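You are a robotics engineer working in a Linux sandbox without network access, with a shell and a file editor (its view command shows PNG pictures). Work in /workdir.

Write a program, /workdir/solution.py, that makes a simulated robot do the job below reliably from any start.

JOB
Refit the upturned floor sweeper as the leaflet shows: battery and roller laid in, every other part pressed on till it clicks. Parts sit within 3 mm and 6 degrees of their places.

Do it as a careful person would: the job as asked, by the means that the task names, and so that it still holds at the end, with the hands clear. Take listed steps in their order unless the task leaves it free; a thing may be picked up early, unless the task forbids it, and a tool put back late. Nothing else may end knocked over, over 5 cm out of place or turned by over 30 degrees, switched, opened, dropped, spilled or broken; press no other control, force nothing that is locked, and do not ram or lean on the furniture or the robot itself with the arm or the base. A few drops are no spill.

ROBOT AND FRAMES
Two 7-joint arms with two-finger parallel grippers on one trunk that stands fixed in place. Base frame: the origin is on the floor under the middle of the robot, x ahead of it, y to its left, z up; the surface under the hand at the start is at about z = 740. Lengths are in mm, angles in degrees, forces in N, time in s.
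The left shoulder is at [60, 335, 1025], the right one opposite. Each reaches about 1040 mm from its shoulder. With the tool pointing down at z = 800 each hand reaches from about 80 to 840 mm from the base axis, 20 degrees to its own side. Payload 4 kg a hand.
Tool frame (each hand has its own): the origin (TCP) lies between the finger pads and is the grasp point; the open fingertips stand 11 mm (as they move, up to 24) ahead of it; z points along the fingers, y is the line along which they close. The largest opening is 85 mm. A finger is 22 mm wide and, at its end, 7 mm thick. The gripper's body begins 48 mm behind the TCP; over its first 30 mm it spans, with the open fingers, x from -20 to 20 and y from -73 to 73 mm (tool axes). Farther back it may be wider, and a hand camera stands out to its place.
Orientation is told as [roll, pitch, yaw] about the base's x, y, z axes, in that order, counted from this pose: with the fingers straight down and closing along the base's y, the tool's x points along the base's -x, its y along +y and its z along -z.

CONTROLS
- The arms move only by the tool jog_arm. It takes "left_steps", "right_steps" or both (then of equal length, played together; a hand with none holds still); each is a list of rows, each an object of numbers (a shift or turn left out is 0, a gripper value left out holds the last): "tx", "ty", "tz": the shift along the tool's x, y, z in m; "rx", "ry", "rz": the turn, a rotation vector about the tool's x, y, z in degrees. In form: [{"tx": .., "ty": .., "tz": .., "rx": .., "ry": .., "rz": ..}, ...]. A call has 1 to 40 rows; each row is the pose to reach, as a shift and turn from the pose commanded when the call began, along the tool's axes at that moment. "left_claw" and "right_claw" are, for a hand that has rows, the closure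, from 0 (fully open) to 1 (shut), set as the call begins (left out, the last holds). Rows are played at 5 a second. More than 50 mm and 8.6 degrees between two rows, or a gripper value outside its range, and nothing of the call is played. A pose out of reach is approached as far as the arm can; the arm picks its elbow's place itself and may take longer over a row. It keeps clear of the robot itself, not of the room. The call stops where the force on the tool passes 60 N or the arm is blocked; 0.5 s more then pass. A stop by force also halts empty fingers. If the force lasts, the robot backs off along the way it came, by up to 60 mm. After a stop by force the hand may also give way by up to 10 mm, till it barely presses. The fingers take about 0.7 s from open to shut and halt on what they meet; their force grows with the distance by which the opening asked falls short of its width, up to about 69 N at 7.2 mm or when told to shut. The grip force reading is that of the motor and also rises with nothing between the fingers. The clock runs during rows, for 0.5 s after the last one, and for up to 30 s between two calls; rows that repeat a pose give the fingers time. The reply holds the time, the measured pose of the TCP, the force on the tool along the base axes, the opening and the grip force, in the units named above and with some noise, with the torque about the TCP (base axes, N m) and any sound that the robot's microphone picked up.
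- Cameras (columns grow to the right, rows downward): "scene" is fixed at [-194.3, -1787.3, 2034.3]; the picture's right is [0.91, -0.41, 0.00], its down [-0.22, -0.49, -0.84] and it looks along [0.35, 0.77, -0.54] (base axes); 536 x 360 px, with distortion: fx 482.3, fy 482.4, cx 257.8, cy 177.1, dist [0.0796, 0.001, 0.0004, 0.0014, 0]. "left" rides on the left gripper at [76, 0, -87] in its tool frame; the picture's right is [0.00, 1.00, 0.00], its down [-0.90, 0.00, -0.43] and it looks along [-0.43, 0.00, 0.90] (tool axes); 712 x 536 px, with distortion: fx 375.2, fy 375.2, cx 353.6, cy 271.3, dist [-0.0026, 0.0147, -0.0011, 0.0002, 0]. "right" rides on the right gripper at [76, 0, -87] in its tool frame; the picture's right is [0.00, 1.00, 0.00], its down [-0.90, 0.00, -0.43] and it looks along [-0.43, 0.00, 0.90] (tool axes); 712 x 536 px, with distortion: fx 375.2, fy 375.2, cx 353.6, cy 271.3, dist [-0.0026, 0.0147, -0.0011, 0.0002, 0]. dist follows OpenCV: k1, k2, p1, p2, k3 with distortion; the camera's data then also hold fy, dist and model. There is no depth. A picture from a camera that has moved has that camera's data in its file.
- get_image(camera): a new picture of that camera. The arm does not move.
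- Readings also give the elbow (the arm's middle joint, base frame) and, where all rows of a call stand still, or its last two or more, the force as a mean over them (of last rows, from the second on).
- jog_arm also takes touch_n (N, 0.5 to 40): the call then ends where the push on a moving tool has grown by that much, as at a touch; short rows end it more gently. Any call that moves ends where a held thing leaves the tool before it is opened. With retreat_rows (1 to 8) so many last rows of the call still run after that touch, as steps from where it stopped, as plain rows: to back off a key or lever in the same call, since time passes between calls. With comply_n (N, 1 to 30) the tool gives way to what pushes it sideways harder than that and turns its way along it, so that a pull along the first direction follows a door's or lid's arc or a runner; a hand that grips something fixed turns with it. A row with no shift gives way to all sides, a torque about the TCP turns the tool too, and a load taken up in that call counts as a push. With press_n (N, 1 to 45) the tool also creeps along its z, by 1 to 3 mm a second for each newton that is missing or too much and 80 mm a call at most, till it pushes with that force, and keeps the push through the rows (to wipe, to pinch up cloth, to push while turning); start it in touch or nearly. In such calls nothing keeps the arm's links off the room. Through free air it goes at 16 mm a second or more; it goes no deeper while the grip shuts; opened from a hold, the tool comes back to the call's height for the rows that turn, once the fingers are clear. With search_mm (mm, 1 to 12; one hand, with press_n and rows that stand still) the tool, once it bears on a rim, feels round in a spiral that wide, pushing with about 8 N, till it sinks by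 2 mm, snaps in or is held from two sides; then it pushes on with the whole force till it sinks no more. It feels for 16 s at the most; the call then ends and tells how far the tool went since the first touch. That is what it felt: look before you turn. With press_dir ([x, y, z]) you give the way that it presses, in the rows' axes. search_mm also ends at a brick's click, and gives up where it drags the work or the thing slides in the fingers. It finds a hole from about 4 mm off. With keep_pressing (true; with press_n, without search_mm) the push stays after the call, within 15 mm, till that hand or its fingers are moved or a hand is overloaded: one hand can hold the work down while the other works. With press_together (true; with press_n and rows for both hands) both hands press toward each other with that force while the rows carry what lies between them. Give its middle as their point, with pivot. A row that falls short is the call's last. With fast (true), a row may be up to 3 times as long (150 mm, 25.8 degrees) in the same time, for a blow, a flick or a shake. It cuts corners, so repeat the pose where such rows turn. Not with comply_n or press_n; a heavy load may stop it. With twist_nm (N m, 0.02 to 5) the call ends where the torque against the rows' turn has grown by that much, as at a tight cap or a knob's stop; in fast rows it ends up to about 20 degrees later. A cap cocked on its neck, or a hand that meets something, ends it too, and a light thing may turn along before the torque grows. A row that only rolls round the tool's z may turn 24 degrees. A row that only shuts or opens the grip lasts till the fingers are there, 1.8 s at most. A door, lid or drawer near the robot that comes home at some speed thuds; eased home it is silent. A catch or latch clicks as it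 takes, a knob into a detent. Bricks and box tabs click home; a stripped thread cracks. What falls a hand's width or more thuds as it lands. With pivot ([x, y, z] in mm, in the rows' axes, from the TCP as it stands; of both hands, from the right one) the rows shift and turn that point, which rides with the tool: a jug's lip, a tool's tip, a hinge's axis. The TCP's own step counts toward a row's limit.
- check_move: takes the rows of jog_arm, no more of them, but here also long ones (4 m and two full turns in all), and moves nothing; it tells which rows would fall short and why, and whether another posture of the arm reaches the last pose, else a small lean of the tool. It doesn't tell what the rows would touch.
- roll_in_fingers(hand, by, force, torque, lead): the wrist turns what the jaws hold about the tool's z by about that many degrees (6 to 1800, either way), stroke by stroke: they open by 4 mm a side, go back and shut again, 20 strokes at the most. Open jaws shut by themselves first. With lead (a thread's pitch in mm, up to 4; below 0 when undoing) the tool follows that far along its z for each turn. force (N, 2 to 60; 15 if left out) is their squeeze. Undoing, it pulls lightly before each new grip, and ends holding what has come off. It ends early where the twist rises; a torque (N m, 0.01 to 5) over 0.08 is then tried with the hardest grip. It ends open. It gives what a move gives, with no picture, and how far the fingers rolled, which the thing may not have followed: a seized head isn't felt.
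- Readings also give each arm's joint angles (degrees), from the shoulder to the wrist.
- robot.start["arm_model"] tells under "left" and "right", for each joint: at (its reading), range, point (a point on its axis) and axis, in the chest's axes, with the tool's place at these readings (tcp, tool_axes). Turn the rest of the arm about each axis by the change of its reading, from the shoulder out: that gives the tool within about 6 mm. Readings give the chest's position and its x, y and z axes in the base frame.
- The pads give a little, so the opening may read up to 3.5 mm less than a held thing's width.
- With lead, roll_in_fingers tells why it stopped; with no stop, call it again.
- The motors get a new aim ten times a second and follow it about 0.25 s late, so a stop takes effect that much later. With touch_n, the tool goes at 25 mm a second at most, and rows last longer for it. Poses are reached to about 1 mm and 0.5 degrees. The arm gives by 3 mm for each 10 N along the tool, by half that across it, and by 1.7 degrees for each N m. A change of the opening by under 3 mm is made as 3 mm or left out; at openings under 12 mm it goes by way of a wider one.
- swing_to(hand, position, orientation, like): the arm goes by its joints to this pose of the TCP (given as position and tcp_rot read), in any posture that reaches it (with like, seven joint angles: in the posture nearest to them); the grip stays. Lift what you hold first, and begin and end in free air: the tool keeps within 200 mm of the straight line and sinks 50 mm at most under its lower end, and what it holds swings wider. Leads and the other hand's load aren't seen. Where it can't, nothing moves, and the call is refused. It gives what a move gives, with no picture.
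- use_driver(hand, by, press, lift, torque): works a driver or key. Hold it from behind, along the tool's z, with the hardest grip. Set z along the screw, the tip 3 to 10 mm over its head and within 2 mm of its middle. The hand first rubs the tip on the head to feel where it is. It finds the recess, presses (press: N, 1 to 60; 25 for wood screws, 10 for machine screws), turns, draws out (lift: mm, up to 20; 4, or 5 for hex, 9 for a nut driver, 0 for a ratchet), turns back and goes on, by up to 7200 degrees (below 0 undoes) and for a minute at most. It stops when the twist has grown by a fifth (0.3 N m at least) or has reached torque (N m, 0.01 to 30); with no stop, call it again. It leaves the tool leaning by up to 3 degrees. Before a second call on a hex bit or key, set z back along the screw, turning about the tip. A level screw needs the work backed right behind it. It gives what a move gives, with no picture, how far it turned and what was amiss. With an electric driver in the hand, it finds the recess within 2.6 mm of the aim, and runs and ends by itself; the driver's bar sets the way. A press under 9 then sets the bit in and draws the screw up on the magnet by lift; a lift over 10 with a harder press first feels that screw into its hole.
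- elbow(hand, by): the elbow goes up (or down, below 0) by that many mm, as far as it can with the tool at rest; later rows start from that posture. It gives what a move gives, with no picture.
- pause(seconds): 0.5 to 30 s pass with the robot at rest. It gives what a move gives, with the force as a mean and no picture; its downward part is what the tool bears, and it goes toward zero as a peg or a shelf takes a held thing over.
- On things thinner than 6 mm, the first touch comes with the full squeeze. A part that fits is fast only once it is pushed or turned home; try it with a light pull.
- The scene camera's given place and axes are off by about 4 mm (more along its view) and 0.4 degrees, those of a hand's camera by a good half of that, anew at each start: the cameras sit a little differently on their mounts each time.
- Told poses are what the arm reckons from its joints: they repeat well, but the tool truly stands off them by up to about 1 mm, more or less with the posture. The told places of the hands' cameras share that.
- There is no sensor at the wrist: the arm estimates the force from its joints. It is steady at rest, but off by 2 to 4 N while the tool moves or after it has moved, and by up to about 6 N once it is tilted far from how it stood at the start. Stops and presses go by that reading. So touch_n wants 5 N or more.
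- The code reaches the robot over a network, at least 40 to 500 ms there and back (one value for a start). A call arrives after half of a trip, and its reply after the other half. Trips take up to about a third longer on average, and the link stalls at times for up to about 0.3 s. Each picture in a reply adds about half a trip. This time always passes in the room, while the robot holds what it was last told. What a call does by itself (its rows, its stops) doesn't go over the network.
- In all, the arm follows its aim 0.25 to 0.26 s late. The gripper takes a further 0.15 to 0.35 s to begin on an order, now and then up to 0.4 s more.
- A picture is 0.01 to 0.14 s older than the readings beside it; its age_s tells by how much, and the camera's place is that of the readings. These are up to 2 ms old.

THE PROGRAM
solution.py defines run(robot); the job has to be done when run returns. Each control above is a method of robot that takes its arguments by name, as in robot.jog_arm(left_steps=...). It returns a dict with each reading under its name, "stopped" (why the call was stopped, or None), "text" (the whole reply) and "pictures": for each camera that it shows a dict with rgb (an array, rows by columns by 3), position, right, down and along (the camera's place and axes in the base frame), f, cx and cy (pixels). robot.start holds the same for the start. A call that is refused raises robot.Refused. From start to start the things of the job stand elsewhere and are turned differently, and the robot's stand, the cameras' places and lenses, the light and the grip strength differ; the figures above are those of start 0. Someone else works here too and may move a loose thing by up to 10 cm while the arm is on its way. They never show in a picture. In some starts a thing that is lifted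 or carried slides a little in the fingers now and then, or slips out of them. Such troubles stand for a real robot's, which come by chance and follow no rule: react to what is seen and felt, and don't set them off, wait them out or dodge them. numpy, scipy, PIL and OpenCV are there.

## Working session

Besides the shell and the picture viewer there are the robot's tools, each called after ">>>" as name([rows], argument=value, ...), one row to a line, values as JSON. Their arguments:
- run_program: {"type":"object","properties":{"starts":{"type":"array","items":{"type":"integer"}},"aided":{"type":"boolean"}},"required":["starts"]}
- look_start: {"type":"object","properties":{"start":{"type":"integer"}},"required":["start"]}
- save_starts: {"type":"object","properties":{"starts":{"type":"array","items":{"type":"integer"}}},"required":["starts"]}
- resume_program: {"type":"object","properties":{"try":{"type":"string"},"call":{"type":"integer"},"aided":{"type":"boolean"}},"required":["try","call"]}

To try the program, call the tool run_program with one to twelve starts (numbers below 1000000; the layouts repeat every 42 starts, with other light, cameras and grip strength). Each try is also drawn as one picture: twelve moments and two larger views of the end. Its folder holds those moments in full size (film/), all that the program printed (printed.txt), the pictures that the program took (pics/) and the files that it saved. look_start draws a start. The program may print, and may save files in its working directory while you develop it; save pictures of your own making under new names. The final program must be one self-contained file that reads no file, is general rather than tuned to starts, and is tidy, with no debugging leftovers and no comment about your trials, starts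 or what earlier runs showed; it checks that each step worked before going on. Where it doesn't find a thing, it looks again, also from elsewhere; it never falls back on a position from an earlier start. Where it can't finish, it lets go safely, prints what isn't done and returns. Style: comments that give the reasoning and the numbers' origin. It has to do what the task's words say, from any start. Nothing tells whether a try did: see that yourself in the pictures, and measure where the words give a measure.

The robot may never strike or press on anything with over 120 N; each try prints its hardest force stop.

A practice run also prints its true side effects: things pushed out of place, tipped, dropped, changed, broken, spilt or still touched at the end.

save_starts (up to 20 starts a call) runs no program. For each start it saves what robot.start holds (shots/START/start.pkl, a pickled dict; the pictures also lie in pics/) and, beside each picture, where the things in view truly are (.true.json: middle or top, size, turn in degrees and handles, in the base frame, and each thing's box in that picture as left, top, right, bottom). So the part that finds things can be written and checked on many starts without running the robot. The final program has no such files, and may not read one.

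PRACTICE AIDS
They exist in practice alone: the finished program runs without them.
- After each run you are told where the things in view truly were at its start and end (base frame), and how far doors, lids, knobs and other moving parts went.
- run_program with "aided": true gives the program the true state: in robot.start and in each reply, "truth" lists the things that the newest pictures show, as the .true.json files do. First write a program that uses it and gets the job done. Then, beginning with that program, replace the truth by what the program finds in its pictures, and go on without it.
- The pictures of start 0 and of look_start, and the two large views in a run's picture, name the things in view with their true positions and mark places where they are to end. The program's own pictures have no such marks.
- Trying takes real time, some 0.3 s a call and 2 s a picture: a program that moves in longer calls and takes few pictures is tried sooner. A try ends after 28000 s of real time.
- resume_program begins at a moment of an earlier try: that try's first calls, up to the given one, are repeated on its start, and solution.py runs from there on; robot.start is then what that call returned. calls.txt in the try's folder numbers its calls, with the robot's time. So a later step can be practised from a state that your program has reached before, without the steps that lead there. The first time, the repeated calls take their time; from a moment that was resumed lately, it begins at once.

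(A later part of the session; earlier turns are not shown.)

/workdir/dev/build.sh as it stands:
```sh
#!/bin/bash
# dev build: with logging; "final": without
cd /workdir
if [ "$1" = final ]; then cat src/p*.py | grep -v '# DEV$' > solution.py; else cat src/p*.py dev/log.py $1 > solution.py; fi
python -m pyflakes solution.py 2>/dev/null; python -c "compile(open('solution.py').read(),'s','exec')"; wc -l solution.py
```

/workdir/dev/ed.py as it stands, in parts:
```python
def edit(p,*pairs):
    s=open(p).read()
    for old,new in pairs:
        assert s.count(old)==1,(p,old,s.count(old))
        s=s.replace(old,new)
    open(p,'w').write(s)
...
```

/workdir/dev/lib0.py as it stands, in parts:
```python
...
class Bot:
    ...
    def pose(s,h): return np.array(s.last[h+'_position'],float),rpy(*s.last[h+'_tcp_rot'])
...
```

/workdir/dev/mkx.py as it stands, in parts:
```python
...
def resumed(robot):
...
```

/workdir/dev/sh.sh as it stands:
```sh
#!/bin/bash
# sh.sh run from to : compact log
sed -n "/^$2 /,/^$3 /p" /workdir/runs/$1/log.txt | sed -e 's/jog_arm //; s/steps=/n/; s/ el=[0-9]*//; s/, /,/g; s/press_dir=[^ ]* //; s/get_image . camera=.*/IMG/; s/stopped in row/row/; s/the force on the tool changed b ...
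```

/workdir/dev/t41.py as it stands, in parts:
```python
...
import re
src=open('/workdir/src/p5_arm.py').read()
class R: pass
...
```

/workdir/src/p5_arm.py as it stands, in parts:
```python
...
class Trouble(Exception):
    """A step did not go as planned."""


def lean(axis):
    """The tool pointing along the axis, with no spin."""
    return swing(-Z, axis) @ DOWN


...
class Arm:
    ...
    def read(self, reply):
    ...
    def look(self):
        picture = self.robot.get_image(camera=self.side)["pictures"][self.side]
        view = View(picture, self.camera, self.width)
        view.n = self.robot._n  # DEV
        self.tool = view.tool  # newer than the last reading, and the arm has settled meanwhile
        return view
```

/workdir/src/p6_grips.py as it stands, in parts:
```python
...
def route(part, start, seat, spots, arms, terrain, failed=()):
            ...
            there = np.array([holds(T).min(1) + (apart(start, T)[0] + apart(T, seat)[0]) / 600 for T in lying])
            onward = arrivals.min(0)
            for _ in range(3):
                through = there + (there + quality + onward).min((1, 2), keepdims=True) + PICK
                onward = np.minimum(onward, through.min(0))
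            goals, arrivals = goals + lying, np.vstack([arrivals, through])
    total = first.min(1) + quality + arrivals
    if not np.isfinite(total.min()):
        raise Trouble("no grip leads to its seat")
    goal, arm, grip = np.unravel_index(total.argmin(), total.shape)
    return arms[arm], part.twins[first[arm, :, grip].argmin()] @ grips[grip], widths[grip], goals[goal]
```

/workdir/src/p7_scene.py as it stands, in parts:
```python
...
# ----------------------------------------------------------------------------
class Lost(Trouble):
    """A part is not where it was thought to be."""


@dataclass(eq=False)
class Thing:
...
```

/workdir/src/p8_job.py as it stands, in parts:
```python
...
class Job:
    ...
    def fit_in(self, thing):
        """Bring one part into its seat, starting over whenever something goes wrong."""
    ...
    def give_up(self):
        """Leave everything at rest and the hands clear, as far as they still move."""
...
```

```bash
cd /workdir && dev/sh.sh 019_start46 84 100 170 | head -50; python dev/sum.py 019 | cut -c1-230
```

```text
84 IMG
85 IMG
# sweeper 0.76 <[512.4,3.4,810.2] [0.1,0.0,-91.9]> [0.3,0.1]
# sweeper 0.90 <[512.1,3.0,810.2] [-0.2,0.1,-91.9]> [0.6,0.2]
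# held 0.62 0.63 [-0.1,0.2,-0.8,-0.7,-0.7,-0.1]
# error [0.6,-0.2,-6.7,-1.3,-1.0,-0.0]
86 l n3 p=[498.4,3.7,852.5] r=[-0.6,0.9,88.0] F=[-0.4,-0.9,-0.8] w=34.0 j=[81,43,65,25]
# miss [-0.0,0.4,-0.0]
87 l n8 touch_n=8 p=[499.0,3.5,835.9] r=[-0.7,0.4,87.9] F=[1.3,-0.2,6.8] w=34.0 j=[82,44,64,24]
# down [-0.6,0.4,-1.6]
88 l n1 claw=0.49 p=[498.8,3.5,835.8] r=[-0.7,0.4,87.8] F=[1.4,-1.0,1.9] w=43.6 j=[82,44,64,24]
89 l n3 p=[498.2,4.0,869.1] r=[-0.9,0.9,87.8] F=[0.8,-2.1,0.7] w=43.6 j=[80,41,67,26]
90 l n5 claw=0.00 p=[497.8,4.0,888.5] r=[-0.8,0.9,87.8] F=[0.5,0.0,-0.2] w=85.1 j=[79,40,69,27]
91 IMG
92 IMG
# sweeper 0.84 <[512.4,3.5,810.2] [0.1,-0.0,-91.9]> [0.2,0.1]
# sweeper 0.88 <[512.1,3.0,810.2] [-0.2,0.1,-91.9]> [0.7,0.2]
93 r n24 p=[379.9,-479.8,1080.3] r=[-0.1,-0.1,-89.9] F=[1.1,0.9,0.7] w=85.1 j=[94,1,80,114]
# refit roller 0.73 <[497.7,3.5,809.1] [-32.4,-0.3,-91.9]> [7.1,147.5]
# state roller [0.9,7.0,32.5,0.1] False
# TROUBLE no grip leads to its seat
# state roller [0.9,7.0,32.5,0.1] False
# TROUBLE no grip leads to its seat
# state roller [0.9,7.0,32.5,0.1] False
# TROUBLE no grip leads to its seat
# state roller [0.9,7.0,32.5,0.1] False
# TROUBLE no grip leads to its seat
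# state roller [0.9,7.0,32.5,0.1] False
# TROUBLE no grip leads to its seat
# state roller [0.9,7.0,32.5,0.1] False
# TROUBLE no grip leads to its seat
# state roller [0.9,7.0,32.5,0.1] False
# TROUBLE no grip leads to its seat
# state roller [0.9,7.0,32.5,0.1] False
# TROUBLE no grip leads to its seat
# state roller [0.9,7.0,32.5,0.1] False
# TROUBLE no grip leads to its seat
# state roller [0.9,7.0,32.5,0.1] False
# TROUBLE no grip leads to its seat
# state roller [0.9,7.0,32.5,0.1] False
# TROUBLE no grip leads to its seat
94 l n21 p=[380.5,479.1,1081.6] r=[0.0,0.0,90.4] F=[-0.8,-0.7,-0.3] w=85.1 j=[92,25,86,87]
== 019_start46 Not done: the roller would not go into its place. Still to be fitted: roller, roller guard, drive unit, drive unit, ball castor, side brush, side brush.

 26 batte L w30 tilt(-0,-0) h0.78 d-0.1 S(0.5,-0.4,0,0.2)
 46 battecov R w11 tilt(-1,-0) h0.72 d1.9 S(0.4,1.8,1,0.1) [snap45] S(0.7,0.0,0,0.1)
 73 rolle L w33 tilt(-18,0) h0.63 d1.6 S(0.9,7.0,32,0.1) !93:no grip leads to its seat S(0.9,7.0,32,0.1) !93:no grip leads to its seat S(0.9,7.0,32,0.1) !93:no grip leads to its seat S(0.9,7.0,32,0.1) !93:no grip leads to its seat
== 019_start48 

 26 batte L w30 tilt(-0,0) h0.74 d0.4 S(0.2,-0.4,1,0.4)
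 47 battecov R w11 tilt(-0,-0) h0.73 d1.7 S(0.4,1.8,1,0.2) [snap45] S(0.2,0.0,0,0.2)
 78 rolle L w33 tilt(1,0) h0.64 d-0.6 S(0.3,0.0,1,0.0)
 99 rollegua R w57 tilt(-0,0) h0.82 d1.9 S(0.5,1.7,0,0.2) [snap45] S(0.1,0.0,0,0.1)
129 driveuni L w61 tilt(-0,-30) d3.8
140 driveuni L w20 tilt(1,60) h0.70 h0.69 d0.9 S(1.5,0.2,1,0.2) [snap45] S(0.8,0.0,0,0.1)
170 driveuni R w61 tilt(1,-30) d4.2
181 driveuni R w20 tilt(-0,60) h0.66 d0.6 S(3.8,3.8,1,0.0)
196 driveuni L w20 tilt(-1,-0) h0.69 d0.9 S(1.2,0.7,1,0.1) [snap45] S(1.0,0.0,0,0.0)
223 ballcas L w34 tilt(0,-4) h0.65 h0.64 d1.8 S(0.6,1.7,4,0.0) [snap45] S(0.4,-0.0,0,0.0)
255 sidebru R w25 tilt(-1,0) h0.53 d0.8 S(0.4,1.0,1,0.0) [snap45] S(0.4,-0.0,0,0.1)
283 sidebru L w25 tilt(0,-1) h0.66 d1.7 S(0.6,1.5,1,0.1) [snap45] S(0.1,0.0,0,0.0)
== 019_start49 

 26 batte L w30 tilt(-0,15) h0.83(2,0,0,-0,4,-0) h0.82 d-0.2 S(0.6,-0.8,1,0.1)
 48 battecov R w11 tilt(-0,0) h0.70 d2.4 S(0.3,1.9,1,0.3) [snap45] S(0.3,0.0,0,0.1)
 76 rolle L w33 tilt(-2,0) h0.62(-0,0,2,-1,0,-0) d-0.7 S(0.6,0.6,1,0.0)
 95 rollegua R w57 tilt(-8,-10) h0.77 d1.9 S(0.3,1.7,0,0.1) [snap45] S(0.2,0.0,0,0.1)
123 driveuni L w61 tilt(2,-30) d4.1
134 driveuni L w20 tilt(1,-60) h0.63(1,1,2,-1,1,-0) d1.2 S(0.8,1.2,2,0.1) [snap45] S(0.9,-0.0,0,0.0)
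161 driveuni R w61 tilt(-0,-30) !164:the drive unit is not where it was f(drive unit 0.64 )
170 driveuni R w61 tilt(-1,-30) d8.6
181 driveuni R w20 tilt(-1,-60) h0.65 d1.1 S(1.0,1.1,1,0.2) [snap45] S(0.7,0.0,0,0.3)
208 ballcas L w34 tilt(3,8) h0.59 h0.60 h0.58 d2.0 S(0.3,1.6,1,0.0) [snap45] S(0.2,-0.0,0,0.0)
241 sidebru L w25 tilt(1,-2) h0.61 d1.3 S(0.3,1.0,0,0.1) [snap45] S(0.1,-0.0,0,0.2)
272 sidebru R w25 tilt(-0,-2) h0.63 d1.3 S(0.3,1.2,0,0.2) [snap45] S(0.1,-0.0,0,0.1)
== 019_start50 
 f(None 0.70 ) f(None 0.62 ) f(None 0.60 ) f(roller guard 0.78 ) f(roller 0.77 ) f(side brush 0.78 ) f(side brush 0.69 ) f(battery 0.77 ) f(drive unit 0.74 ) f(drive unit 0.60 ) f(battery cover 0.70 ) f(ball castor 0.77 ) f(drive 
 52 batte L w30 tilt(-0,-1) h0.74 d0.5 S(0.7,-0.3,0,0.0)
 71 battecov R w11 tilt(1,14) h0.66 d1.9 S(0.4,1.8,1,0.0) [snap45] S(0.6,0.0,0,0.1)
 99 rolle L w33 tilt(-2,0) h0.58 h0.58 d0.1 S(0.7,0.9,1,0.0)
123 rollegua R w57 tilt(0,0) h0.78 d2.1 S(0.2,1.7,0,0.1) [snap45] S(0.3,-0.0,0,0.0)
153 driveuni L w61 tilt(-1,-30) d4.5
164 driveuni L w20 tilt(-1,-60) h0.61 d1.1 S(3.2,1.2,4,0.3)
186 driveuni L w20 tilt(4,-1) h0.67 d0.4 S(0.5,0.9,1,0.1) [snap45] S(0.9,0.0,0,0.1)
214 driveuni R w61 tilt(-2,-30) d4.8
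225 driveuni R w20 tilt(0,45) h0.66(2,-1,-2,-0,1,0) h0.63 d0.8 S(0.4,0.9,0,0.0) [snap45] S(1.1,-0.0,0,0.1)
254 ballcas L w34 tilt(0,13) h0.58 d1.4 S(0.1,1.5,0,0.0) [snap45] S(0.1,-0.0,0,0.0)
283 sidebru L w25 tilt(-1,0) h0.56 d1.7 S(0.1,1.3,0,0.4) [snap45] S(0.1,-0.0,0,0.4)
310 sidebru R w25 tilt(-1,13) h0.61 d1.4 S(0.6,1.4,1,0.3) [snap45] S(0.2,-0.0,0,0.4)
== 019_start51 

 26 batte L w30 tilt(-1,15) h0.81 d0.2 S(1.0,-0.7,1,0.3)
 46 battecov R w11 tilt(1,15) h0.65 d2.5 S(0.4,2.0,1,0.1) [snap45] S(0.2,0.0,0,0.0)
 73 rolle L w33 tilt(-2,-0) h0.69 d-0.2 S(0.6,0.7,1,0.2)
 91 rollegua R w57 tilt(0,0) h0.79 h0.81 d1.9 S(0.3,1.8,0,0.0) [snap45] S(0.3,0.1,0,0.1)
122 driveuni L w61 tilt(0,-30) d3.8
133 driveuni L w20 tilt(1,-60) h0.64 d1.5 S(1.1,1.0,0,0.1) [snap45] S(0.9,0.0,0,0.0)
160 driveuni R w61 tilt(-2,-30) d3.8
172 driveuni R w20 tilt(-0,-60) h0.71 d1.4 S(0.9,1.7,0,0.0) [snap45] S(0.9,0.0,0,0.1)
199 ballcas L w34 tilt(-0,11) h0.69 h0.69 d1.0 S(0.5,1.2,0,0.0) [snap45] STOP( the arm was blocked; the commanded pose is n) S(0.1,-0.0,0,0.0)
229 sidebru L w25 tilt(1,15) h0.65 h0.64 d3.0 S(0.2,1.2,0,0.7) [snap45] S(0.1,0.0,0,0.6)
258 sidebru R w25 tilt(-2,15) h0.63 d1.4 S(0.4,1.3,1,0.5) [snap45] S(0.2,0.0,0,0.7)
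== 019_start55 

 26 batte L w30 tilt(-0,-0) h0.77 d0.1 S(0.2,-0.3,0,0.4)
 46 battecov R w11 tilt(-0,0) h0.74 d2.1 S(0.0,1.9,1,0.2) [snap45] S(0.3,0.0,0,0.1)
 74 rolle L w33 tilt(31,-0) h0.61 d-0.5 S(0.5,-0.3,0,0.3)
 94 rollegua R w57 tilt(-0,0) h0.79 d2.4 S(0.2,1.8,0,0.0) [snap45] S(0.4,0.1,0,0.0)
123 driveuni L w61 tilt(-1,-30) d5.4
134 driveuni L w20 tilt(0,-60) h0.64 d1.2 S(1.0,1.3,2,0.1) [snap45] S(1.0,0.0,0,0.1)
163 driveuni R w61 tilt(-0,-29) d3.1
176 driveuni R w20 tilt(1,-60) h0.70 d1.5 S(0.9,0.6,0,0.0) [snap45] S(1.0,0.0,0,0.1)
207 ballcas L w34 tilt(-7,-32) d5.5
218 ballcas L w34 tilt(-0,-30) h0.75(3,1,-3,-0,6,-0) h0.72 d1.0 S(0.2,0.8,4,0.0) [snap45] S(0.1,-0.0,0,0.0)
249 sidebru R w25 tilt(0,0) h0.58 d1.7 S(0.4,1.2,0,0.0) [snap45] S(0.2,-0.0,0,0.1)
278 sidebru L w25 tilt(0,0) h0.59 d1.5 S(0.4,1.2,0,0.3) [snap45] S(0.2,-0.0,0,0.3)
== 019_start56 
 f(None 0.75 ) f(None 0.76 ) f(None 0.65 ) f(roller guard 0.76 ) f(roller 0.78 ) f(side brush 0.79 ) f(side brush 0.77 ) f(battery 0.76 ) f(drive unit 0.70 ) f(drive unit 0.73 ) f(battery cover 0.79 ) f(ball castor 0.80 )
 28 batte L w30 tilt(-1,-1) h0.77 d0.0 S(0.4,-0.3,0,0.1)
 48 battecov R w11 tilt(0,15) h0.65 d5.5 h0.65 d2.3 S(0.3,2.0,2,0.3) [snap45] S(0.6,0.0,0,0.1)
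 84 rolle L w33 tilt(31,13) d2.6
 94 rolle L w33 tilt(30,-0) h0.62 d3.5 h0.66 d5.0 h0.60 h0.59 d5.0 h0.59 d4.7 h0.65 d5.5 s1.8 sw0.39 f(sweeper 0.69 ) !141:the sweeper has been moved f(roller 0.79 ) S(0.2,0.4,0,0.0)
148 rollegua R w57 tilt(-2,-7) h0.84(1,0,-2,3,0,0) h0.75 d1.9 S(0.3,1.8,0,0.0) [snap45] S(0.2,0.0,0,0.0)
182 driveuni R w61 tilt(-1,-30) d2.7
192 driveuni R w20 tilt(-0,-45) h0.72(-2,1,-4,0,-5,-0) h0.67 d1.4 S(0.4,0.9,1,0.2) [snap45] S(0.9,0.0,0,0.0)
222 driveuni L w61 tilt(-0,-30) d3.2
233 driveuni R w20 tilt(-0,-60) h0.64 h0.70 d1.7 S(0.2,3.0,2,0.2) [snap45] S(1.1,0.0,0,0.0)
267 ballcas L w34 tilt(0,-5) h0.67 h0.62 d13.6 h0.61 d13.4 s1.5 S(0.8,1.4,4,0.0) [snap45] S(0.1,-0.0,0,0.0)
307 sidebru L w25 tilt(1,-1) h0.58 d2.2 S(0.3,1.4,0,0.5) [snap45] S(0.1,-0.0,0,0.5)
335 sidebru R w25 tilt(-1,15) h0.62 h0.62 h0.59 d3.0 S(0.4,1.3,1,0.1) [snap45] S(0.2,0.0,0,0.2)
== 019_start64 

 26 batte L w30 tilt(-1,-0) h0.75 d0.1 S(0.7,-0.3,0,0.1)
 44 battecov R w11 tilt(0,-0) h0.72 d2.3 S(0.4,1.8,1,0.2) [snap45] S(0.2,0.0,0,0.2)
 74 rolle L w33 tilt(-6,0) h0.66 h0.66 d0.9 S(0.8,1.2,0,0.3)
 94 rollegua R w57 tilt(-1,-0) h0.80 d2.2 S(0.4,1.7,0,0.0) [snap45] S(0.3,0.1,0,0.1)
121 driveuni R w61 tilt(0,-30) d6.9
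131 driveuni R w20 tilt(-1,-45) h0.67 d1.3 S(0.5,1.3,1,0.1) [snap45] S(0.8,0.0,0,0.1)
158 driveuni L w61 tilt(-1,-30) d2.2
170 driveuni L w20 tilt(0,60) h0.67 d1.1 S(1.6,-0.5,2,0.8) [snap45] S(0.9,0.0,0,0.0)
196 ballcas L w34 tilt(-0,-1) h0.64 d2.3 S(0.6,1.7,4,0.0) [snap45] S(0.4,-0.0,0,0.0)
223 sidebru L w25 tilt(1,-1) h0.66 d1.7 S(0.2,1.3,0,0.3) [snap45] S(0.2,0.0,0,0.3)
251 sidebru R w25 tilt(-0,-1) h0.58 d1.7 S(0.3,1.1,0,0.2) [snap45] S(0.2,-0.0,0,0.2)
```

```bash
cd /workdir && dev/sh.sh 019_start51 216 229 230 | head -40; dev/sh.sh 019_start56 275 298 200 | head -60
```

```text
216 l n3 p=[748.2,22.7,870.9] r=[-2.2,16.7,153.3] F=[-1.6,-0.6,-1.5] w=42.9 j=[44,37,64,-13]
217 l n5 claw=0.00 p=[749.3,21.9,891.6] r=[-2.2,16.8,153.3] F=[-2.8,-1.8,-0.7] w=85.1 j=[42,36,66,-12]
218 IMG
219 IMG
# sweeper 0.88 <[643.8,9.6,809.4] [0.3,-0.0,-86.6]> [0.6,0.3]
# sweeper 0.83 <[643.4,10.6,810.6] [-0.1,-0.1,-86.8]> [1.2,0.2]
220 r n22 p=[377.5,-478.3,1080.5] r=[0.5,-0.2,-90.3] F=[1.2,0.6,-1.5] w=85.1 j=[94,0,80,114]
# refit ball castor 0.81 <[765.0,16.9,811.3] [-0.0,0.7,-146.3]> [1.3,0.6]
# state ball castor [0.5,1.2,0.5,0.0] False
221 l n8 p=[755.7,16.8,887.2] r=[-0.3,21.4,179.8] F=[-1.7,-1.6,-1.0] w=85.1 j=[45,37,62,-43]
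222 IMG
# sweeper 0.88 <[643.4,9.6,809.9] [-0.1,-0.2,-86.6]> [0.4,0.2]
223 l n6 claw=1.00 p=[755.6,16.2,866.5] r=[-0.5,22.0,-179.9] F=[-0.9,-0.5,0.2] w=0.0 j=[47,38,59,-45]
224 l n6 touch_n=8 p=[755.5,16.1,857.6] r=[-0.5,21.9,-179.9] F=[-3.1,-1.2,1.2] w=0.0 j=[48,38,58,-46] STOP row 6 (left hand): TOUCH
225 l n8 press_n=45 p=[756.9,14.7,856.4] r=[0.0,23.6,-179.5] F=[-3.7,-0.3,1.6] w=0.0 j=[51,38,54,-47] STOP row 8 (left hand): the arm was blocked; the commanded pose is now the measured one {'heard': 'snap','stops so far': 1,'stop
226 l n5 press_n=4 p=[757.1,14.7,856.2] r=[0.0,23.6,-179.5] F=[-5.7,0.7,3.8] w=0.0 j=[50,38,55,-47] {'stops so far': 1}
227 l n3 p=[743.4,15.0,884.4] r=[0.0,23.7,-179.5] F=[-2.3,-0.9,-0.6] w=0.0 j=[53,37,56,-48] {'stops so far': 1}
228 l n5 claw=0.00 p=[743.5,14.8,904.3] r=[0.1,23.7,-179.5] F=[-1.3,-0.8,-1.3] w=85.1 j=[51,36,58,-46] {'stops so far': 1}
229 IMG
275 IMG
276 IMG
# sweeper 0.85 <[597.4,106.9,810.2] [-0.0,-0.1,-88.3]> [0.3,0.1]
# sweeper 0.81 <[597.9,107.3,808.9] [-0.0,-0.0,-88.3]> [1.3,0.0]
# held 0.66 0.67 [0.8,0.1,-1.0,-1.7,-1.9,0.3]
# error [0.2,-0.1,-7.8,2.2,-1.4,0.1]
277 l n3 p=[717.3,109.7,855.1] r=[-1.6,2.3,-163.3] F=[0.1,0.5,-1.5] w=34.0 j=[36,-45,87,-21]
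278 IMG
279 IMG
# sweeper 0.85 <[597.5,107.3,810.0] [0.0,-0.1,-88.4]> [0.4,0.1]
# sweeper 0.82 <[598.0,107.5,808.9] [-0.0,-0.1,-88.3]> [1.2,0.1]
# held 0.62 0.62 [0.1,0.1,-0.3,-0.4,-0.6,0.2]
# error [-0.1,-0.0,-0.8,0.4,-0.4,0.3]
280 l n2 p=[717.3,109.6,854.1] r=[-1.7,2.7,-162.8] F=[0.5,0.1,-2.1] w=34.0 j=[37,-45,86,-22]
# miss [-0.8,0.0,0.0]
281 l n2 p=[717.3,109.6,853.9] r=[-1.7,2.7,-162.8] F=[0.5,0.1,-2.0] w=34.0 j=[37,-45,86,-22]
# miss [-0.8,0.0,0.0]
282 l n2 p=[716.5,109.1,854.1] r=[-1.7,2.7,-162.8] F=[0.9,-0.2,-1.9] w=34.0 j=[37,-45,86,-22]
# miss [-0.0,0.5,0.0]
283 l n7 touch_n=8 p=[716.7,109.1,849.9] r=[-1.7,2.7,-162.8] F=[0.6,-0.4,-2.4] w=34.0 j=[38,-44,85,-22] STOP row 5 (left hand): TOUCH
# down [-0.2,0.5,-13.6]
# tipped 0.00 [0.0,0.8,0.0]
284 l n1 p=[717.1,109.2,854.0] r=[-1.7,2.8,-162.8] F=[1.6,-1.4,-2.2] w=34.0 j=[37,-44,86,-22]
285 l n1 p=[717.0,109.1,853.7] r=[-1.7,2.7,-162.8] F=[1.6,-1.5,-2.0] w=34.0 j=[37,-44,86,-22]
286 IMG
287 IMG
# sweeper 0.85 <[597.2,107.1,810.3] [-0.1,-0.1,-88.3]> [0.4,0.1]
# sweeper 0.82 <[598.0,107.4,808.9] [-0.0,-0.0,-88.3]> [1.4,0.1]
# held 0.60 0.61 [0.3,-0.2,-0.1,0.8,1.1,0.3]
# error [0.0,0.0,0.3,-1.0,0.9,0.2]
288 l n2 p=[717.1,110.3,854.5] r=[-1.3,1.5,-162.8] F=[1.2,-0.1,-0.7] w=34.0 j=[35,-45,88,-22]
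# miss [-0.6,-0.7,-0.0]
289 l n2 p=[716.6,109.3,855.0] r=[-1.3,1.6,-162.8] F=[1.7,-0.2,-0.9] w=34.0 j=[35,-45,87,-22]
# miss [-0.1,0.2,-0.0]
290 l n8 touch_n=8 p=[717.3,109.5,849.8] r=[-1.3,1.6,-162.8] F=[0.8,-0.4,0.4] w=34.0 j=[36,-44,87,-22] STOP row 6 (left hand): TOUCH
# down [-0.9,0.0,-13.4]
291 l n8 press_n=10 search_mm=4 p=[722.6,118.1,837.7] r=[-1.3,1.4,-162.9] F=[-7.9,-0.9,7.6] w=34.0 j=[35,-44,86,-22] {'the left tool went since the first touch': [4.7,8.1,-0.5]} | the left tool went s
292 l n5 press_n=4 p=[722.7,118.0,837.9] r=[-1.4,1.3,-162.8] F=[-7.6,-0.5,4.1] w=34.0 j=[34,-44,86,-22]
# searched [-6.1,-8.5,-1.5]
293 l n1 claw=0.49 p=[722.3,117.9,838.2] r=[-1.4,1.4,-162.8] F=[0.5,-1.1,-1.5] w=43.2 j=[35,-44,86,-22]
294 l n3 p=[724.0,118.1,869.2] r=[-1.3,1.4,-162.8] F=[0.5,0.0,-1.5] w=43.2 j=[31,-43,90,-23]
295 l n5 claw=0.00 p=[724.1,118.3,889.8] r=[-1.4,1.3,-162.8] F=[0.0,-0.9,-1.5] w=85.1 j=[27,-42,93,-25]
296 IMG
297 IMG
# sweeper 0.85 <[601.6,110.9,809.8] [0.1,-0.0,-86.2]> [5.8,2.1]
# sweeper 0.80 <[602.3,111.2,808.9] [-0.1,-0.1,-86.1]> [1.3,0.2]
298 r n21 p=[384.0,-482.6,1080.9] r=[0.4,-0.4,-89.7] F=[0.9,0.0,-0.5] w=85.1 j=[94,-1,80,117]
```

```bash
cd /workdir && python - <<'E'
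exec(open('dev/ed.py').read())
edit('src/p7_scene.py',('''class Lost(Trouble):
    """A part is not where it was thought to be."""


''',''))
edit('src/p5_arm.py',('''    """A step did not go as planned."""

''','''    """A step did not go as planned."""


class Lost(Trouble):
    """A part is not where it was thought to be, or needs a fresh look."""

'''))
edit('src/p6_grips.py',('raise Trouble("no grip leads to its seat")','raise Lost(f"no grip leads the {part.name} to its seat")'))
E
cat > dev/x6.py <<'E'
def run(robot):
    job=resumed(robot); sc=job.scene; thing=sc.parts[2]
    for arm in job.arms: arm.held=None
    thing.pose=pose([497.7,3.5,809.1],Rotation.from_euler('xyz',[-32.4,-0.3,-91.9],degrees=True).as_matrix())
    try: job.fit_in(thing)
    except Trouble as t: print(t)
    job.give_up()
E
export OMP_NUM_THREADS=1; python dev/mkx.py 019_start46 93 2 dev/x6.py && dev/build.sh tmp/x.py
```

```text
1907 solution.py
```

>>> resume_program(try="019_start46", call=93, aided=true)

```text
start 46: the program ran to its end; ended at 816 s after 78 calls; force stops 0; side effects: none; picture: runs/021_start46/film.png
truly, at the start (base frame, mm): floor sweeper middle [513.0, 3.0, 775.0], turned -92.0 degrees; battery pack middle [628.0, 274.0, 776.0], turned -96.0 degrees; brush roller middle [615.0, 546.0, 757.0], turned 141.0 degrees; battery cover middle [623.0, -243.0, 761.0], turned -92.0 degrees; roller guard middle [478.0, -341.0, 759.0], turned -2.0 degrees; drive unit middle [389.0, 299.0, 779.0], turned 149.0 degrees; side brush middle [537.0, 284.0, 759.0], turned -96.0 degrees; drive unit middle [415.0, -238.0, 779.0], turned 127.0 degrees; side brush middle [531.0, -241.0, 759.0], turned -92.0 degrees; ball castor middle [636.0, 371.0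, 763.0], turned -96.0 degrees; roller board middle [530.0, 320.0, 749.0], turned -96.0 degrees; guard board middle [520.0, -280.0, 749.0], turned -92.0 degrees
truly, at the end (base frame, mm): floor sweeper middle [513.0, 3.0, 775.0], turned -92.0 degrees; brush roller middle [498.0, 3.0, 809.0], turned -92.0 degrees; battery cover middle [573.0, 1.0, 814.0], turned -92.0 degrees; roller guard middle [478.0, -341.0, 759.0], turned -2.0 degrees; drive unit middle [389.0, 299.0, 779.0], turned 148.0 degrees; side brush middle [537.0, 284.0, 759.0], turned -96.0 degrees; drive unit middle [415.0, -238.0, 779.0], turned 129.0 degrees; side brush middle [531.0, -241.0, 759.0], turned -92.0 degrees; ball castor middle [636.0, 371.0, 763.0], turned -96.0 degrees; roller board middle [530.0, 320.0, 749.0], turned -96.0 degrees; guard board middle [520.0, -280.0, 749.0], turned -92.0 degrees
the roller would not go into its place
```

```bash
cd /workdir; grep '^#' runs/021_start46/log.txt | cut -c1-150 | head -40; ls runs/021_start46/pics | head -5
```

```text
# state roller [0.6, 7.1, 32.4, 0.0] False
# TROUBLE no grip leads the roller to its seat
# found roller 0.71 <[497.7, 3.5, 810.1] [19.4, -0.0, -91.9]>
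# state roller [0.9, 8.0, 30.8, 0.1] False
# TROUBLE no grip leads the roller to its seat
# found roller 0.73 <[497.8, 3.4, 809.8] [40.0, 0.5, 88.1]>
# state roller [1.0, 7.8, 39.4, 0.1] False
# TROUBLE no grip leads the roller to its seat
# found roller 0.73 <[497.6, 3.6, 809.8] [37.2, 0.5, 88.2]>
# state roller [0.9, 7.8, 37.2, 0.1] False
# TROUBLE no grip leads the roller to its seat
# found roller 0.73 <[497.6, 3.5, 809.6] [33.8, 0.4, 88.1]>
# state roller [1.0, 7.6, 33.9, 0.0] False
# TROUBLE no grip leads the roller to its seat
# found roller 0.72 <[497.7, 3.4, 809.7] [35.5, 0.4, 88.1]>
# state roller [1.0, 7.7, 35.5, 0.0] False
# TROUBLE no grip leads the roller to its seat
# found roller 0.73 <[497.9, 3.7, 809.8] [39.4, 0.5, 88.1]>
# state roller [0.9, 7.7, 38.7, 0.0] False
# TROUBLE no grip leads the roller to its seat
# found roller 0.72 <[497.7, 3.4, 809.9] [35.5, 0.4, 88.1]>
# state roller [1.0, 7.9, 35.5, 0.0] False
# TROUBLE no grip leads the roller to its seat
# found roller 0.73 <[497.8, 3.6, 809.5] [37.2, 0.4, 88.1]>
# state roller [0.9, 7.6, 36.9, 0.0] False
# TROUBLE no grip leads the roller to its seat
# found roller 0.73 <[497.6, 3.6, 809.6] [39.7, 0.4, 88.1]>
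# state roller [0.9, 7.6, 39.7, 0.0] False
# TROUBLE no grip leads the roller to its seat
# found roller 0.72 <[497.7, 3.4, 809.7] [36.5, 0.4, 88.1]>
# state roller [0.9, 7.7, 36.4, 0.0] False
# TROUBLE no grip leads the roller to its seat
# found roller 0.72 <[497.8, 3.5, 809.4] [39.8, 0.4, 88.1]>
# state roller [0.9, 7.5, 39.3, 0.1] False
# TROUBLE no grip leads the roller to its seat
119_left.json
119_left.png
121_left.json
121_left.png
123_left.json
```

```bash
cd /workdir && dev/build.sh && rm -rf runs/021_start46/v*.pkl && df -h . | tail -1
```

```text
1888 solution.py
/dev/vda        252G  4.0G   78G   5% /
```

>>> run_program(starts=[53,54,57,58,60,61,62,63], aided=true)

```text
start 53: the program ran to its end; ended at 716 s after 307 calls; force stops 0; side effects: none; picture: runs/022_start53/film.png
truly, at the start (base frame, mm): floor sweeper middle [604.0, -53.0, 775.0], turned -90.0 degrees; battery pack middle [676.0, 240.0, 776.0], turned -88.0 degrees; brush roller middle [525.0, 331.0, 775.0], turned 2.0 degrees; battery cover middle [682.0, -280.0, 761.0], turned -90.0 degrees; roller guard middle [533.0, -431.0, 756.0], turned -17.0 degrees; drive unit middle [469.0, 223.0, 779.0], turned -64.0 degrees; side brush middle [584.0, 237.0, 759.0], turned -88.0 degrees; drive unit middle [702.0, -394.0, 779.0], turned -48.0 degrees; side brush middle [591.0, -280.0, 759.0], turned -90.0 degrees; ball castor middle [669.0, 337.0, 763.0], turned -88.0 degrees; guard board middle [580.0, -320.0, 749.0], turned -90.0 degrees; roller board middle [572.0, 271.0, 749.0], turned -88.0 degrees; sweeper leaflet middle [880.0, -96.0, 873.0], turned -88.0 degrees
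truly, at the end (base frame, mm): floor sweeper middle [611.0, -54.0, 775.0], turned -91.0 degrees; brush roller middle [597.0, -54.0, 802.0], turned -91.0 degrees; battery cover middle [671.0, -55.0, 814.0], turned -91.0 degrees; roller guard middle [597.0, -54.0, 812.0], turned 89.0 degrees; drive unit middle [613.0, 59.0, 806.0], turned -91.0 degrees; side brush middle [711.0, 34.0, 812.0], turned -92.0 degrees; drive unit middle [609.0, -167.0, 806.0], turned 89.0 degrees; side brush middle [708.0, -145.0, 812.0], turned -90.0 degrees; ball castor middle [732.0, -56.0, 815.0], turned -114.0 degrees; guard board middle [580.0, -320.0, 749.0], turned -90.0 degrees; roller board middle [572.0, 271.0, 749.0], turned -88.0 degrees

start 54: the program ran to its end; ended at 612 s after 285 calls; force stops 0; side effects: none; picture: runs/022_start54/film.png
truly, at the start (base frame, mm): floor sweeper middle [522.0, 13.0, 775.0], turned -94.0 degrees; battery pack middle [623.0, 283.0, 776.0], turned -88.0 degrees; brush roller middle [531.0, 422.0, 773.0], turned -56.0 degrees; battery cover middle [647.0, -244.0, 761.0], turned -94.0 degrees; roller guard middle [445.0, -383.0, 754.0], turned -39.0 degrees; drive unit middle [415.0, 275.0, 788.0], turned 2.0 degrees; side brush middle [531.0, 280.0, 759.0], turned -88.0 degrees; drive unit middle [663.0, -365.0, 779.0], turned -54.0 degrees; side brush middle [555.0, -237.0, 759.0], turned -94.0 degrees; ball castor middle [616.0, 380.0, 763.0], turned -88.0 degrees; roller board middle [519.0, 314.0, 749.0], turned -88.0 degrees; guard board middle [542.0, -276.0, 749.0], turned -94.0 degrees; sweeper leaflet middle [834.0, -11.0, 873.0], turned -87.0 degrees
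truly, at the end (base frame, mm): floor sweeper middle [522.0, 13.0, 775.0], turned -94.0 degrees; brush roller middle [508.0, 13.0, 802.0], turned -94.0 degrees; battery cover middle [582.0, 9.0, 814.0], turned -94.0 degrees; roller guard middle [508.0, 14.0, 812.0], turned 86.0 degrees; drive unit middle [530.0, 125.0, 806.0], turned 86.0 degrees; side brush middle [627.0, 96.0, 812.0], turned -94.0 degrees; drive unit middle [515.0, -100.0, 806.0], turned -94.0 degrees; side brush middle [615.0, -84.0, 812.0], turned -94.0 degrees; ball castor middle [643.0, 4.0, 815.0], turned -111.0 degrees; roller board middle [519.0, 314.0, 749.0], turned -88.0 degrees; guard board middle [542.0, -276.0, 749.0], turned -94.0 degrees

start 57: the program ran to its end; ended at 829 s after 332 calls; force stops 0; side effects: none; picture: runs/022_start57/film.png
truly, at the start (base frame, mm): floor sweeper middle [508.0, 10.0, 775.0], turned -90.0 degrees; battery pack middle [633.0, 275.0, 776.0], turned -90.0 degrees; brush roller middle [466.0, 417.0, 773.0], turned 113.0 degrees; battery cover middle [625.0, -229.0, 761.0], turned -88.0 degrees; roller guard middle [550.0, -378.0, 758.0], turned 160.0 degrees; drive unit middle [423.0, 291.0, 779.0], turned -95.0 degrees; side brush middle [541.0, 275.0, 759.0], turned -90.0 degrees; drive unit middle [419.0, -242.0, 779.0], turned 80.0 degrees; side brush middle [534.0, -233.0, 759.0], turned -88.0 degrees; ball castor middle [714.0, 415.0, 757.0], turned -77.0 degrees; guard board middle [525.0, -273.0, 749.0], turned -88.0 degrees; roller board middle [530.0, 310.0, 749.0], turned -90.0 degrees; sweeper leaflet middle [815.0, -1.0, 873.0], turned -84.0 degrees
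truly, at the end (base frame, mm): floor sweeper middle [509.0, 11.0, 775.0], turned -90.0 degrees; brush roller middle [495.0, 11.0, 802.0], turned -90.0 degrees; battery cover middle [569.0, 11.0, 814.0], turned -90.0 degrees; roller guard middle [495.0, 11.0, 812.0], turned -90.0 degrees; drive unit middle [508.0, 124.0, 806.0], turned 90.0 degrees; side brush middle [607.0, 101.0, 812.0], turned -90.0 degrees; drive unit middle [509.0, -102.0, 806.0], turned -90.0 degrees; side brush middle [607.0, -79.0, 812.0], turned -89.0 degrees; ball castor middle [630.0, 11.0, 815.0], turned -99.0 degrees; roller board middle [530.0, 310.0, 749.0], turned -90.0 degrees; guard board middle [525.0, -273.0, 749.0], turned -88.0 degrees

start 58: the program ran to its end; ended at 674 s after 280 calls; force stops 0; side effects: none; picture: runs/022_start58/film.png
truly, at the start (base frame, mm): floor sweeper middle [563.0, 20.0, 775.0], turned -87.0 degrees; battery pack middle [630.0, 264.0, 776.0], turned -97.0 degrees; brush roller middle [562.0, 422.0, 772.0], turned 58.0 degrees; battery cover middle [649.0, -243.0, 761.0], turned -92.0 degrees; roller guard middle [504.0, -340.0, 759.0], turned -2.0 degrees; drive unit middle [395.0, 284.0, 779.0], turned -145.0 degrees; side brush middle [538.0, 276.0, 759.0], turned -97.0 degrees; drive unit middle [443.0, -236.0, 788.0], turned -2.0 degrees; side brush middle [558.0, -240.0, 759.0], turned -92.0 degrees; ball castor middle [639.0, 361.0, 763.0], turned -97.0 degrees; guard board middle [546.0, -279.0, 749.0], turned -92.0 degrees; roller board middle [532.0, 312.0, 749.0], turned -97.0 degrees
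truly, at the end (base frame, mm): floor sweeper middle [568.0, 20.0, 775.0], turned -88.0 degrees; brush roller middle [554.0, 19.0, 802.0], turned -88.0 degrees; battery cover middle [628.0, 22.0, 814.0], turned -88.0 degrees; roller guard middle [554.0, 19.0, 812.0], turned 92.0 degrees; drive unit middle [564.0, 133.0, 806.0], turned 92.0 degrees; side brush middle [663.0, 113.0, 812.0], turned -88.0 degrees; drive unit middle [572.0, -93.0, 806.0], turned -88.0 degrees; side brush middle [670.0, -67.0, 812.0], turned -88.0 degrees; ball castor middle [689.0, 24.0, 815.0], turned -113.0 degrees; roller board middle [532.0, 312.0, 749.0], turned -97.0 degrees; guard board middle [546.0, -279.0, 749.0], turned -92.0 degrees
truly, parts that move: pizza box right front ear turns from 90 (shut) to 0 (open) degrees: -0 at the start, -0 to -0 on the way, -0 at the end

start 60: the program ran to its end; ended at 770 s after 317 calls; force stops 0; side effects: none; picture: runs/022_start60/film.png
truly, at the start (base frame, mm): floor sweeper middle [615.0, -86.0, 775.0], turned -90.0 degrees; battery pack middle [683.0, 175.0, 776.0], turned -90.0 degrees; brush roller middle [481.0, 270.0, 775.0], turned -116.0 degrees; battery cover middle [692.0, -336.0, 761.0], turned -88.0 degrees; roller guard middle [553.0, -442.0, 759.0], turned 2.0 degrees; drive unit middle [462.0, 121.0, 779.0], turned -90.0 degrees; side brush middle [591.0, 175.0, 759.0], turned -90.0 degrees; drive unit middle [461.0, -331.0, 779.0], turned -138.0 degrees; side brush middle [601.0, -338.0, 759.0], turned -88.0 degrees; ball castor middle [798.0, 268.0, 757.0], turned 119.0 degrees; guard board middle [591.0, -379.0, 749.0], turned -88.0 degrees; roller board middle [580.0, 210.0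, 749.0], turned -90.0 degrees
truly, at the end (base frame, mm): floor sweeper middle [618.0, -86.0, 775.0], turned -91.0 degrees; brush roller middle [604.0, -86.0, 802.0], turned -91.0 degrees; battery cover middle [678.0, -87.0, 814.0], turned -91.0 degrees; roller guard middle [604.0, -86.0, 812.0], turned 89.0 degrees; drive unit middle [619.0, 27.0, 806.0], turned 90.0 degrees; side brush middle [718.0, 2.0, 812.0], turned -91.0 degrees; drive unit middle [616.0, -199.0, 806.0], turned -91.0 degrees; side brush middle [715.0, -177.0, 812.0], turned -90.0 degrees; ball castor middle [739.0, -88.0, 815.0], turned 167.0 degrees; guard board middle [591.0, -379.0, 749.0], turned -88.0 degrees

start 61: the program ran to its end; ended at 745 s after 324 calls; force stops 0; side effects: none; picture: runs/022_start61/film.png
truly, at the start (base frame, mm): floor sweeper middle [540.0, -40.0, 775.0], turned -95.0 degrees; battery pack middle [623.0, 208.0, 776.0], turned -89.0 degrees; brush roller middle [519.0, 330.0, 775.0], turned -137.0 degrees; battery cover middle [629.0, -284.0, 761.0], turned -87.0 degrees; roller guard middle [416.0, -416.0, 759.0], turned -74.0 degrees; drive unit middle [408.0, 210.0, 779.0], turned -88.0 degrees; side brush middle [531.0, 207.0, 759.0], turned -89.0 degrees; drive unit middle [633.0, -410.0, 779.0], turned -40.0 degrees; side brush middle [538.0, -289.0, 759.0], turned -87.0 degrees; ball castor middle [619.0, 305.0, 763.0], turned -89.0 degrees; roller board middle [520.0, 242.0, 749.0], turned -89.0 degrees; guard board middle [529.0, -330.0, 749.0], turned -87.0 degrees
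truly, at the end (base frame, mm): floor sweeper middle [542.0, -40.0, 775.0], turned -95.0 degrees; brush roller middle [528.0, -38.0, 802.0], turned -95.0 degrees; battery cover middle [602.0, -45.0, 814.0], turned -95.0 degrees; roller guard middle [529.0, -38.0, 812.0], turned 85.0 degrees; drive unit middle [552.0, 73.0, 806.0], turned 85.0 degrees; side brush middle [649.0, 41.0, 812.0], turned -95.0 degrees; drive unit middle [533.0, -152.0, 806.0], turned 85.0 degrees; side brush middle [633.0, -138.0, 812.0], turned -95.0 degrees; ball castor middle [663.0, -50.0, 815.0], turned -105.0 degrees; guard board middle [529.0, -330.0, 749.0], turned -87.0 degrees; roller board middle [520.0, 242.0, 749.0], turned -89.0 degrees

start 62: the program ran to its end; ended at 674 s after 227 calls; force stops 0; side effects: none; picture: runs/022_start62/film.png
truly, at the start (base frame, mm): floor sweeper middle [542.0, 12.0, 775.0], turned -89.0 degrees; battery pack middle [624.0, 276.0, 776.0], turned -92.0 degrees; brush roller middle [450.0, 518.0, 757.0], turned 178.0 degrees; battery cover middle [736.0, -240.0, 749.0], turned 173.0 degrees; roller guard middle [502.0, -331.0, 759.0], turned -2.0 degrees; drive unit middle [391.0, 314.0, 779.0], turned -149.0 degrees; side brush middle [531.0, 279.0, 759.0], turned -92.0 degrees; drive unit middle [441.0, -226.0, 788.0], turned -2.0 degrees; side brush middle [556.0, -231.0, 759.0], turned -92.0 degrees; ball castor middle [683.0, 366.0, 755.0], turned 21.0 degrees; roller board middle [522.0, 314.0, 749.0], turned -92.0 degrees; guard board middle [544.0, -270.0, 749.0], turned -92.0 degrees
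truly, at the end (base frame, mm): floor sweeper middle [542.0, 12.0, 775.0], turned -89.0 degrees; battery pack middle [629.0, 511.0, 758.0], turned 120.0 degrees; brush roller middle [450.0, 518.0, 757.0], turned 178.0 degrees; battery cover middle [736.0, -240.0, 749.0], turned 173.0 degrees; roller guard middle [502.0, -331.0, 759.0], turned -2.0 degrees; drive unit middle [391.0, 314.0, 779.0], turned -151.0 degrees; side brush middle [531.0, 279.0, 759.0], turned -92.0 degrees; ball castor middle [683.0, 366.0, 755.0], turned 21.0 degrees; roller board middle [522.0, 314.0, 749.0], turned -92.0 degrees; guard board middle [544.0, -270.0, 749.0], turned -92.0 degrees
Not done: the battery would not go into its place. Still to be fitted: battery, battery cover, roller, roller guard, drive unit, drive unit, ball castor, side brush, side brush.

start 63: the program ran to its end; ended at 719 s after 300 calls; force stops 0; side effects: none; picture: runs/022_start63/film.png
truly, at the start (base frame, mm): floor sweeper middle [585.0, -39.0, 775.0], turned -84.0 degrees; battery pack middle [677.0, 216.0, 776.0], turned -88.0 degrees; brush roller middle [525.0, 307.0, 775.0], turned 2.0 degrees; battery cover middle [744.0, -278.0, 749.0], turned 90.0 degrees; roller guard middle [536.0, -391.0, 759.0], turned 2.0 degrees; drive unit middle [438.0, 191.0, 779.0], turned -118.0 degrees; side brush middle [585.0, 212.0, 759.0], turned -88.0 degrees; drive unit middle [438.0, -304.0, 779.0], turned 122.0 degrees; side brush middle [582.0, -287.0, 759.0], turned -88.0 degrees; ball castor middle [744.0, 413.0, 757.0], turned -7.0 degrees; guard board middle [573.0, -327.0, 749.0], turned -88.0 degrees; roller board middle [572.0, 247.0, 749.0], turned -88.0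 degrees
truly, at the end (base frame, mm): floor sweeper middle [588.0, -39.0, 775.0], turned -85.0 degrees; brush roller middle [574.0, -41.0, 802.0], turned -84.0 degrees; battery cover middle [647.0, -34.0, 814.0], turned 96.0 degrees; roller guard middle [574.0, -41.0, 812.0], turned 96.0 degrees; drive unit middle [577.0, 73.0, 806.0], turned -84.0 degrees; side brush middle [677.0, 59.0, 812.0], turned -85.0 degrees; drive unit middle [598.0, -152.0, 806.0], turned 95.0 degrees; side brush middle [694.0, -120.0, 812.0], turned -85.0 degrees; ball castor middle [708.0, -28.0, 815.0], turned -71.0 degrees; guard board middle [573.0, -327.0, 749.0], turned -88.0 degrees; roller board middle [572.0, 247.0, 749.0], turned -88.0 degrees
```

```bash
cd /workdir; python dev/sum.py 022 | cut -c1-260 | grep -vE '^[ 0-9]{3} [a-z]+ [LR] w[0-9]+ tilt\([-0-9,]*\)( h0\.[0-9]+)* d-?[0-4]\.[0-9]( S\([01]\.[0-9],-?[0-2]\.[0-9],[0-4],0\.[0-9]\))?( \[snap45\] S\([01]\.[0-9],-?0\.[0-9],0,0\.[0-9]\))?$'
```

```text
== 022_start53 

133 driveuni L w20 tilt(-0,-60) STOP( the held thing left the tool; the commanded ) !139:the drive unit slipped out of the fingers f(drive unit 0.73 )
149 driveuni L w20 tilt(-0,30) h0.65(-2,-1,2,1,-1,0) d31.7 h0.66 d1.2 S(1.0,0.7,1,0.2) [snap45] S(0.9,0.0,0,0.2)
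221 ballcas L w34 tilt(-0,18) h0.69 d1.1 S(0.7,1.0,2,0.0) [snap45] STOP( the arm was blocked; the commanded pose is n) S(0.1,-0.0,0,0.0)
== 022_start54 

 74 rolle L w33 tilt(6,14) h0.64(-0,0,-1,4,-0,0) h0.62 d1.8 S(0.5,0.3,0,0.2)
229 sidebru R w25 tilt(-1,-0) h0.58(0,1,-2,0,1,-0) d1.6 S(0.0,1.2,0,0.4) [snap45] S(0.2,-0.0,0,0.4)
== 022_start57 

213 ballcas L w34 tilt(39,-38) d6.1
223 ballcas L w34 tilt(0,-30) !225:the ball castor lies otherwise than planned
256 sidebru L w25 tilt(1,-1) h0.35(-2,-0,2,-1,3,-2) !265:the side brush does not sit in the fingers as thought d6.7 f(side brush 0.78 )
== 022_start58 

190 ballcas L w34 tilt(0,-2) h0.65 d13.6 h0.59 d2.0 S(0.7,1.4,4,0.0) [snap45] S(0.0,-0.0,0,0.0)
252 sidebru R w25 tilt(0,0) h0.61(0,0,-2,0,1,-0) d2.4 S(0.2,1.2,0,0.4) [snap45] S(0.2,-0.0,0,0.4)
== 022_start60 

173 driveuni L w20 tilt(0,-60) h0.66 d1.4 S(0.7,1.8,2,0.3) [snap45] S(0.7,0.0,0,1.4)
212 ballcas L w34 tilt(0,-15) !215:the ball castor is not where it was f(ball castor 0.72 )
221 ballcas L w34 tilt(-1,-15) h0.73(1,2,-1,-4,3,-3) h0.73 h0.73 d1.0 S(0.4,1.5,1,0.0) [snap45] S(0.1,-0.0,0,0.0)
== 022_start61 

 26 batte L w30 tilt(-0,0) !31:the fingers met something on their way to the battery f(battery 0.73 )
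151 driveuni L w20 tilt(0,-60) h0.67 d1.1 S(3.3,1.5,5,0.1)
== 022_start62 Not done: the battery would not go into its place. Still to be fitted: battery, battery cover, roller, roller guard, drive unit, drive unit, ball castor, side brush, side brush.
 REACH
 26 batte L w30 tilt(-0,-0) !33:the fingers did not close on the battery as planned f(battery 0.80 )
 42 batte L w8 tilt(-0,-1) REACH !48:the left arm did not get through: None d3.5 f(battery 0.75 )
 60 batte L w8 tilt(-0,0) REACH !66:the left arm did not get through: None d3.4 f(battery 0.75 )
 78 batte L w8 tilt(-0,0) REACH !84:the left arm did not get through: None d3.3 f(battery 0.76 )
 96 batte L w8 tilt(-0,0) REACH !102:the left arm did not get through: None d3.3 f(battery 0.81 )
113 batte L w8 tilt(-0,-0) REACH !119:the left arm did not get through: None d4.3 f(battery 0.75 )
130 batte L w8 tilt(-0,-0) REACH !136:the left arm did not get through: None d4.6 f(battery 0.76 )
147 batte L w8 tilt(0,-0) REACH !153:the left arm did not get through: None d3.8 f(battery 0.76 )
164 batte L w8 tilt(0,-0) REACH !170:the left arm did not get through: None d4.5 f(battery 0.77 )
181 batte L w8 tilt(-0,-0) REACH !187:the left arm did not get through: None d4.4 f(battery 0.75 )
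198 batte L w8 tilt(-0,0) REACH !204:the left arm did not get through: None d4.3 f(battery 0.76 )
215 batte L w8 tilt(0,-0) REACH !221:the left arm did not get through: None d5.2
== 022_start63 

124 driveuni L w61 tilt(-0,-30) d16.5
135 driveuni L w20 tilt(-0,60) h0.69(-5,1,7,-0,-2,0) h0.70 d1.6 S(1.6,1.4,2,0.0) [snap45] S(1.0,0.0,0,0.0)
204 ballcas L w34 tilt(2,-31) d5.9
215 ballcas L w34 tilt(-1,-30) !217:the ball castor lies otherwise than planned
```

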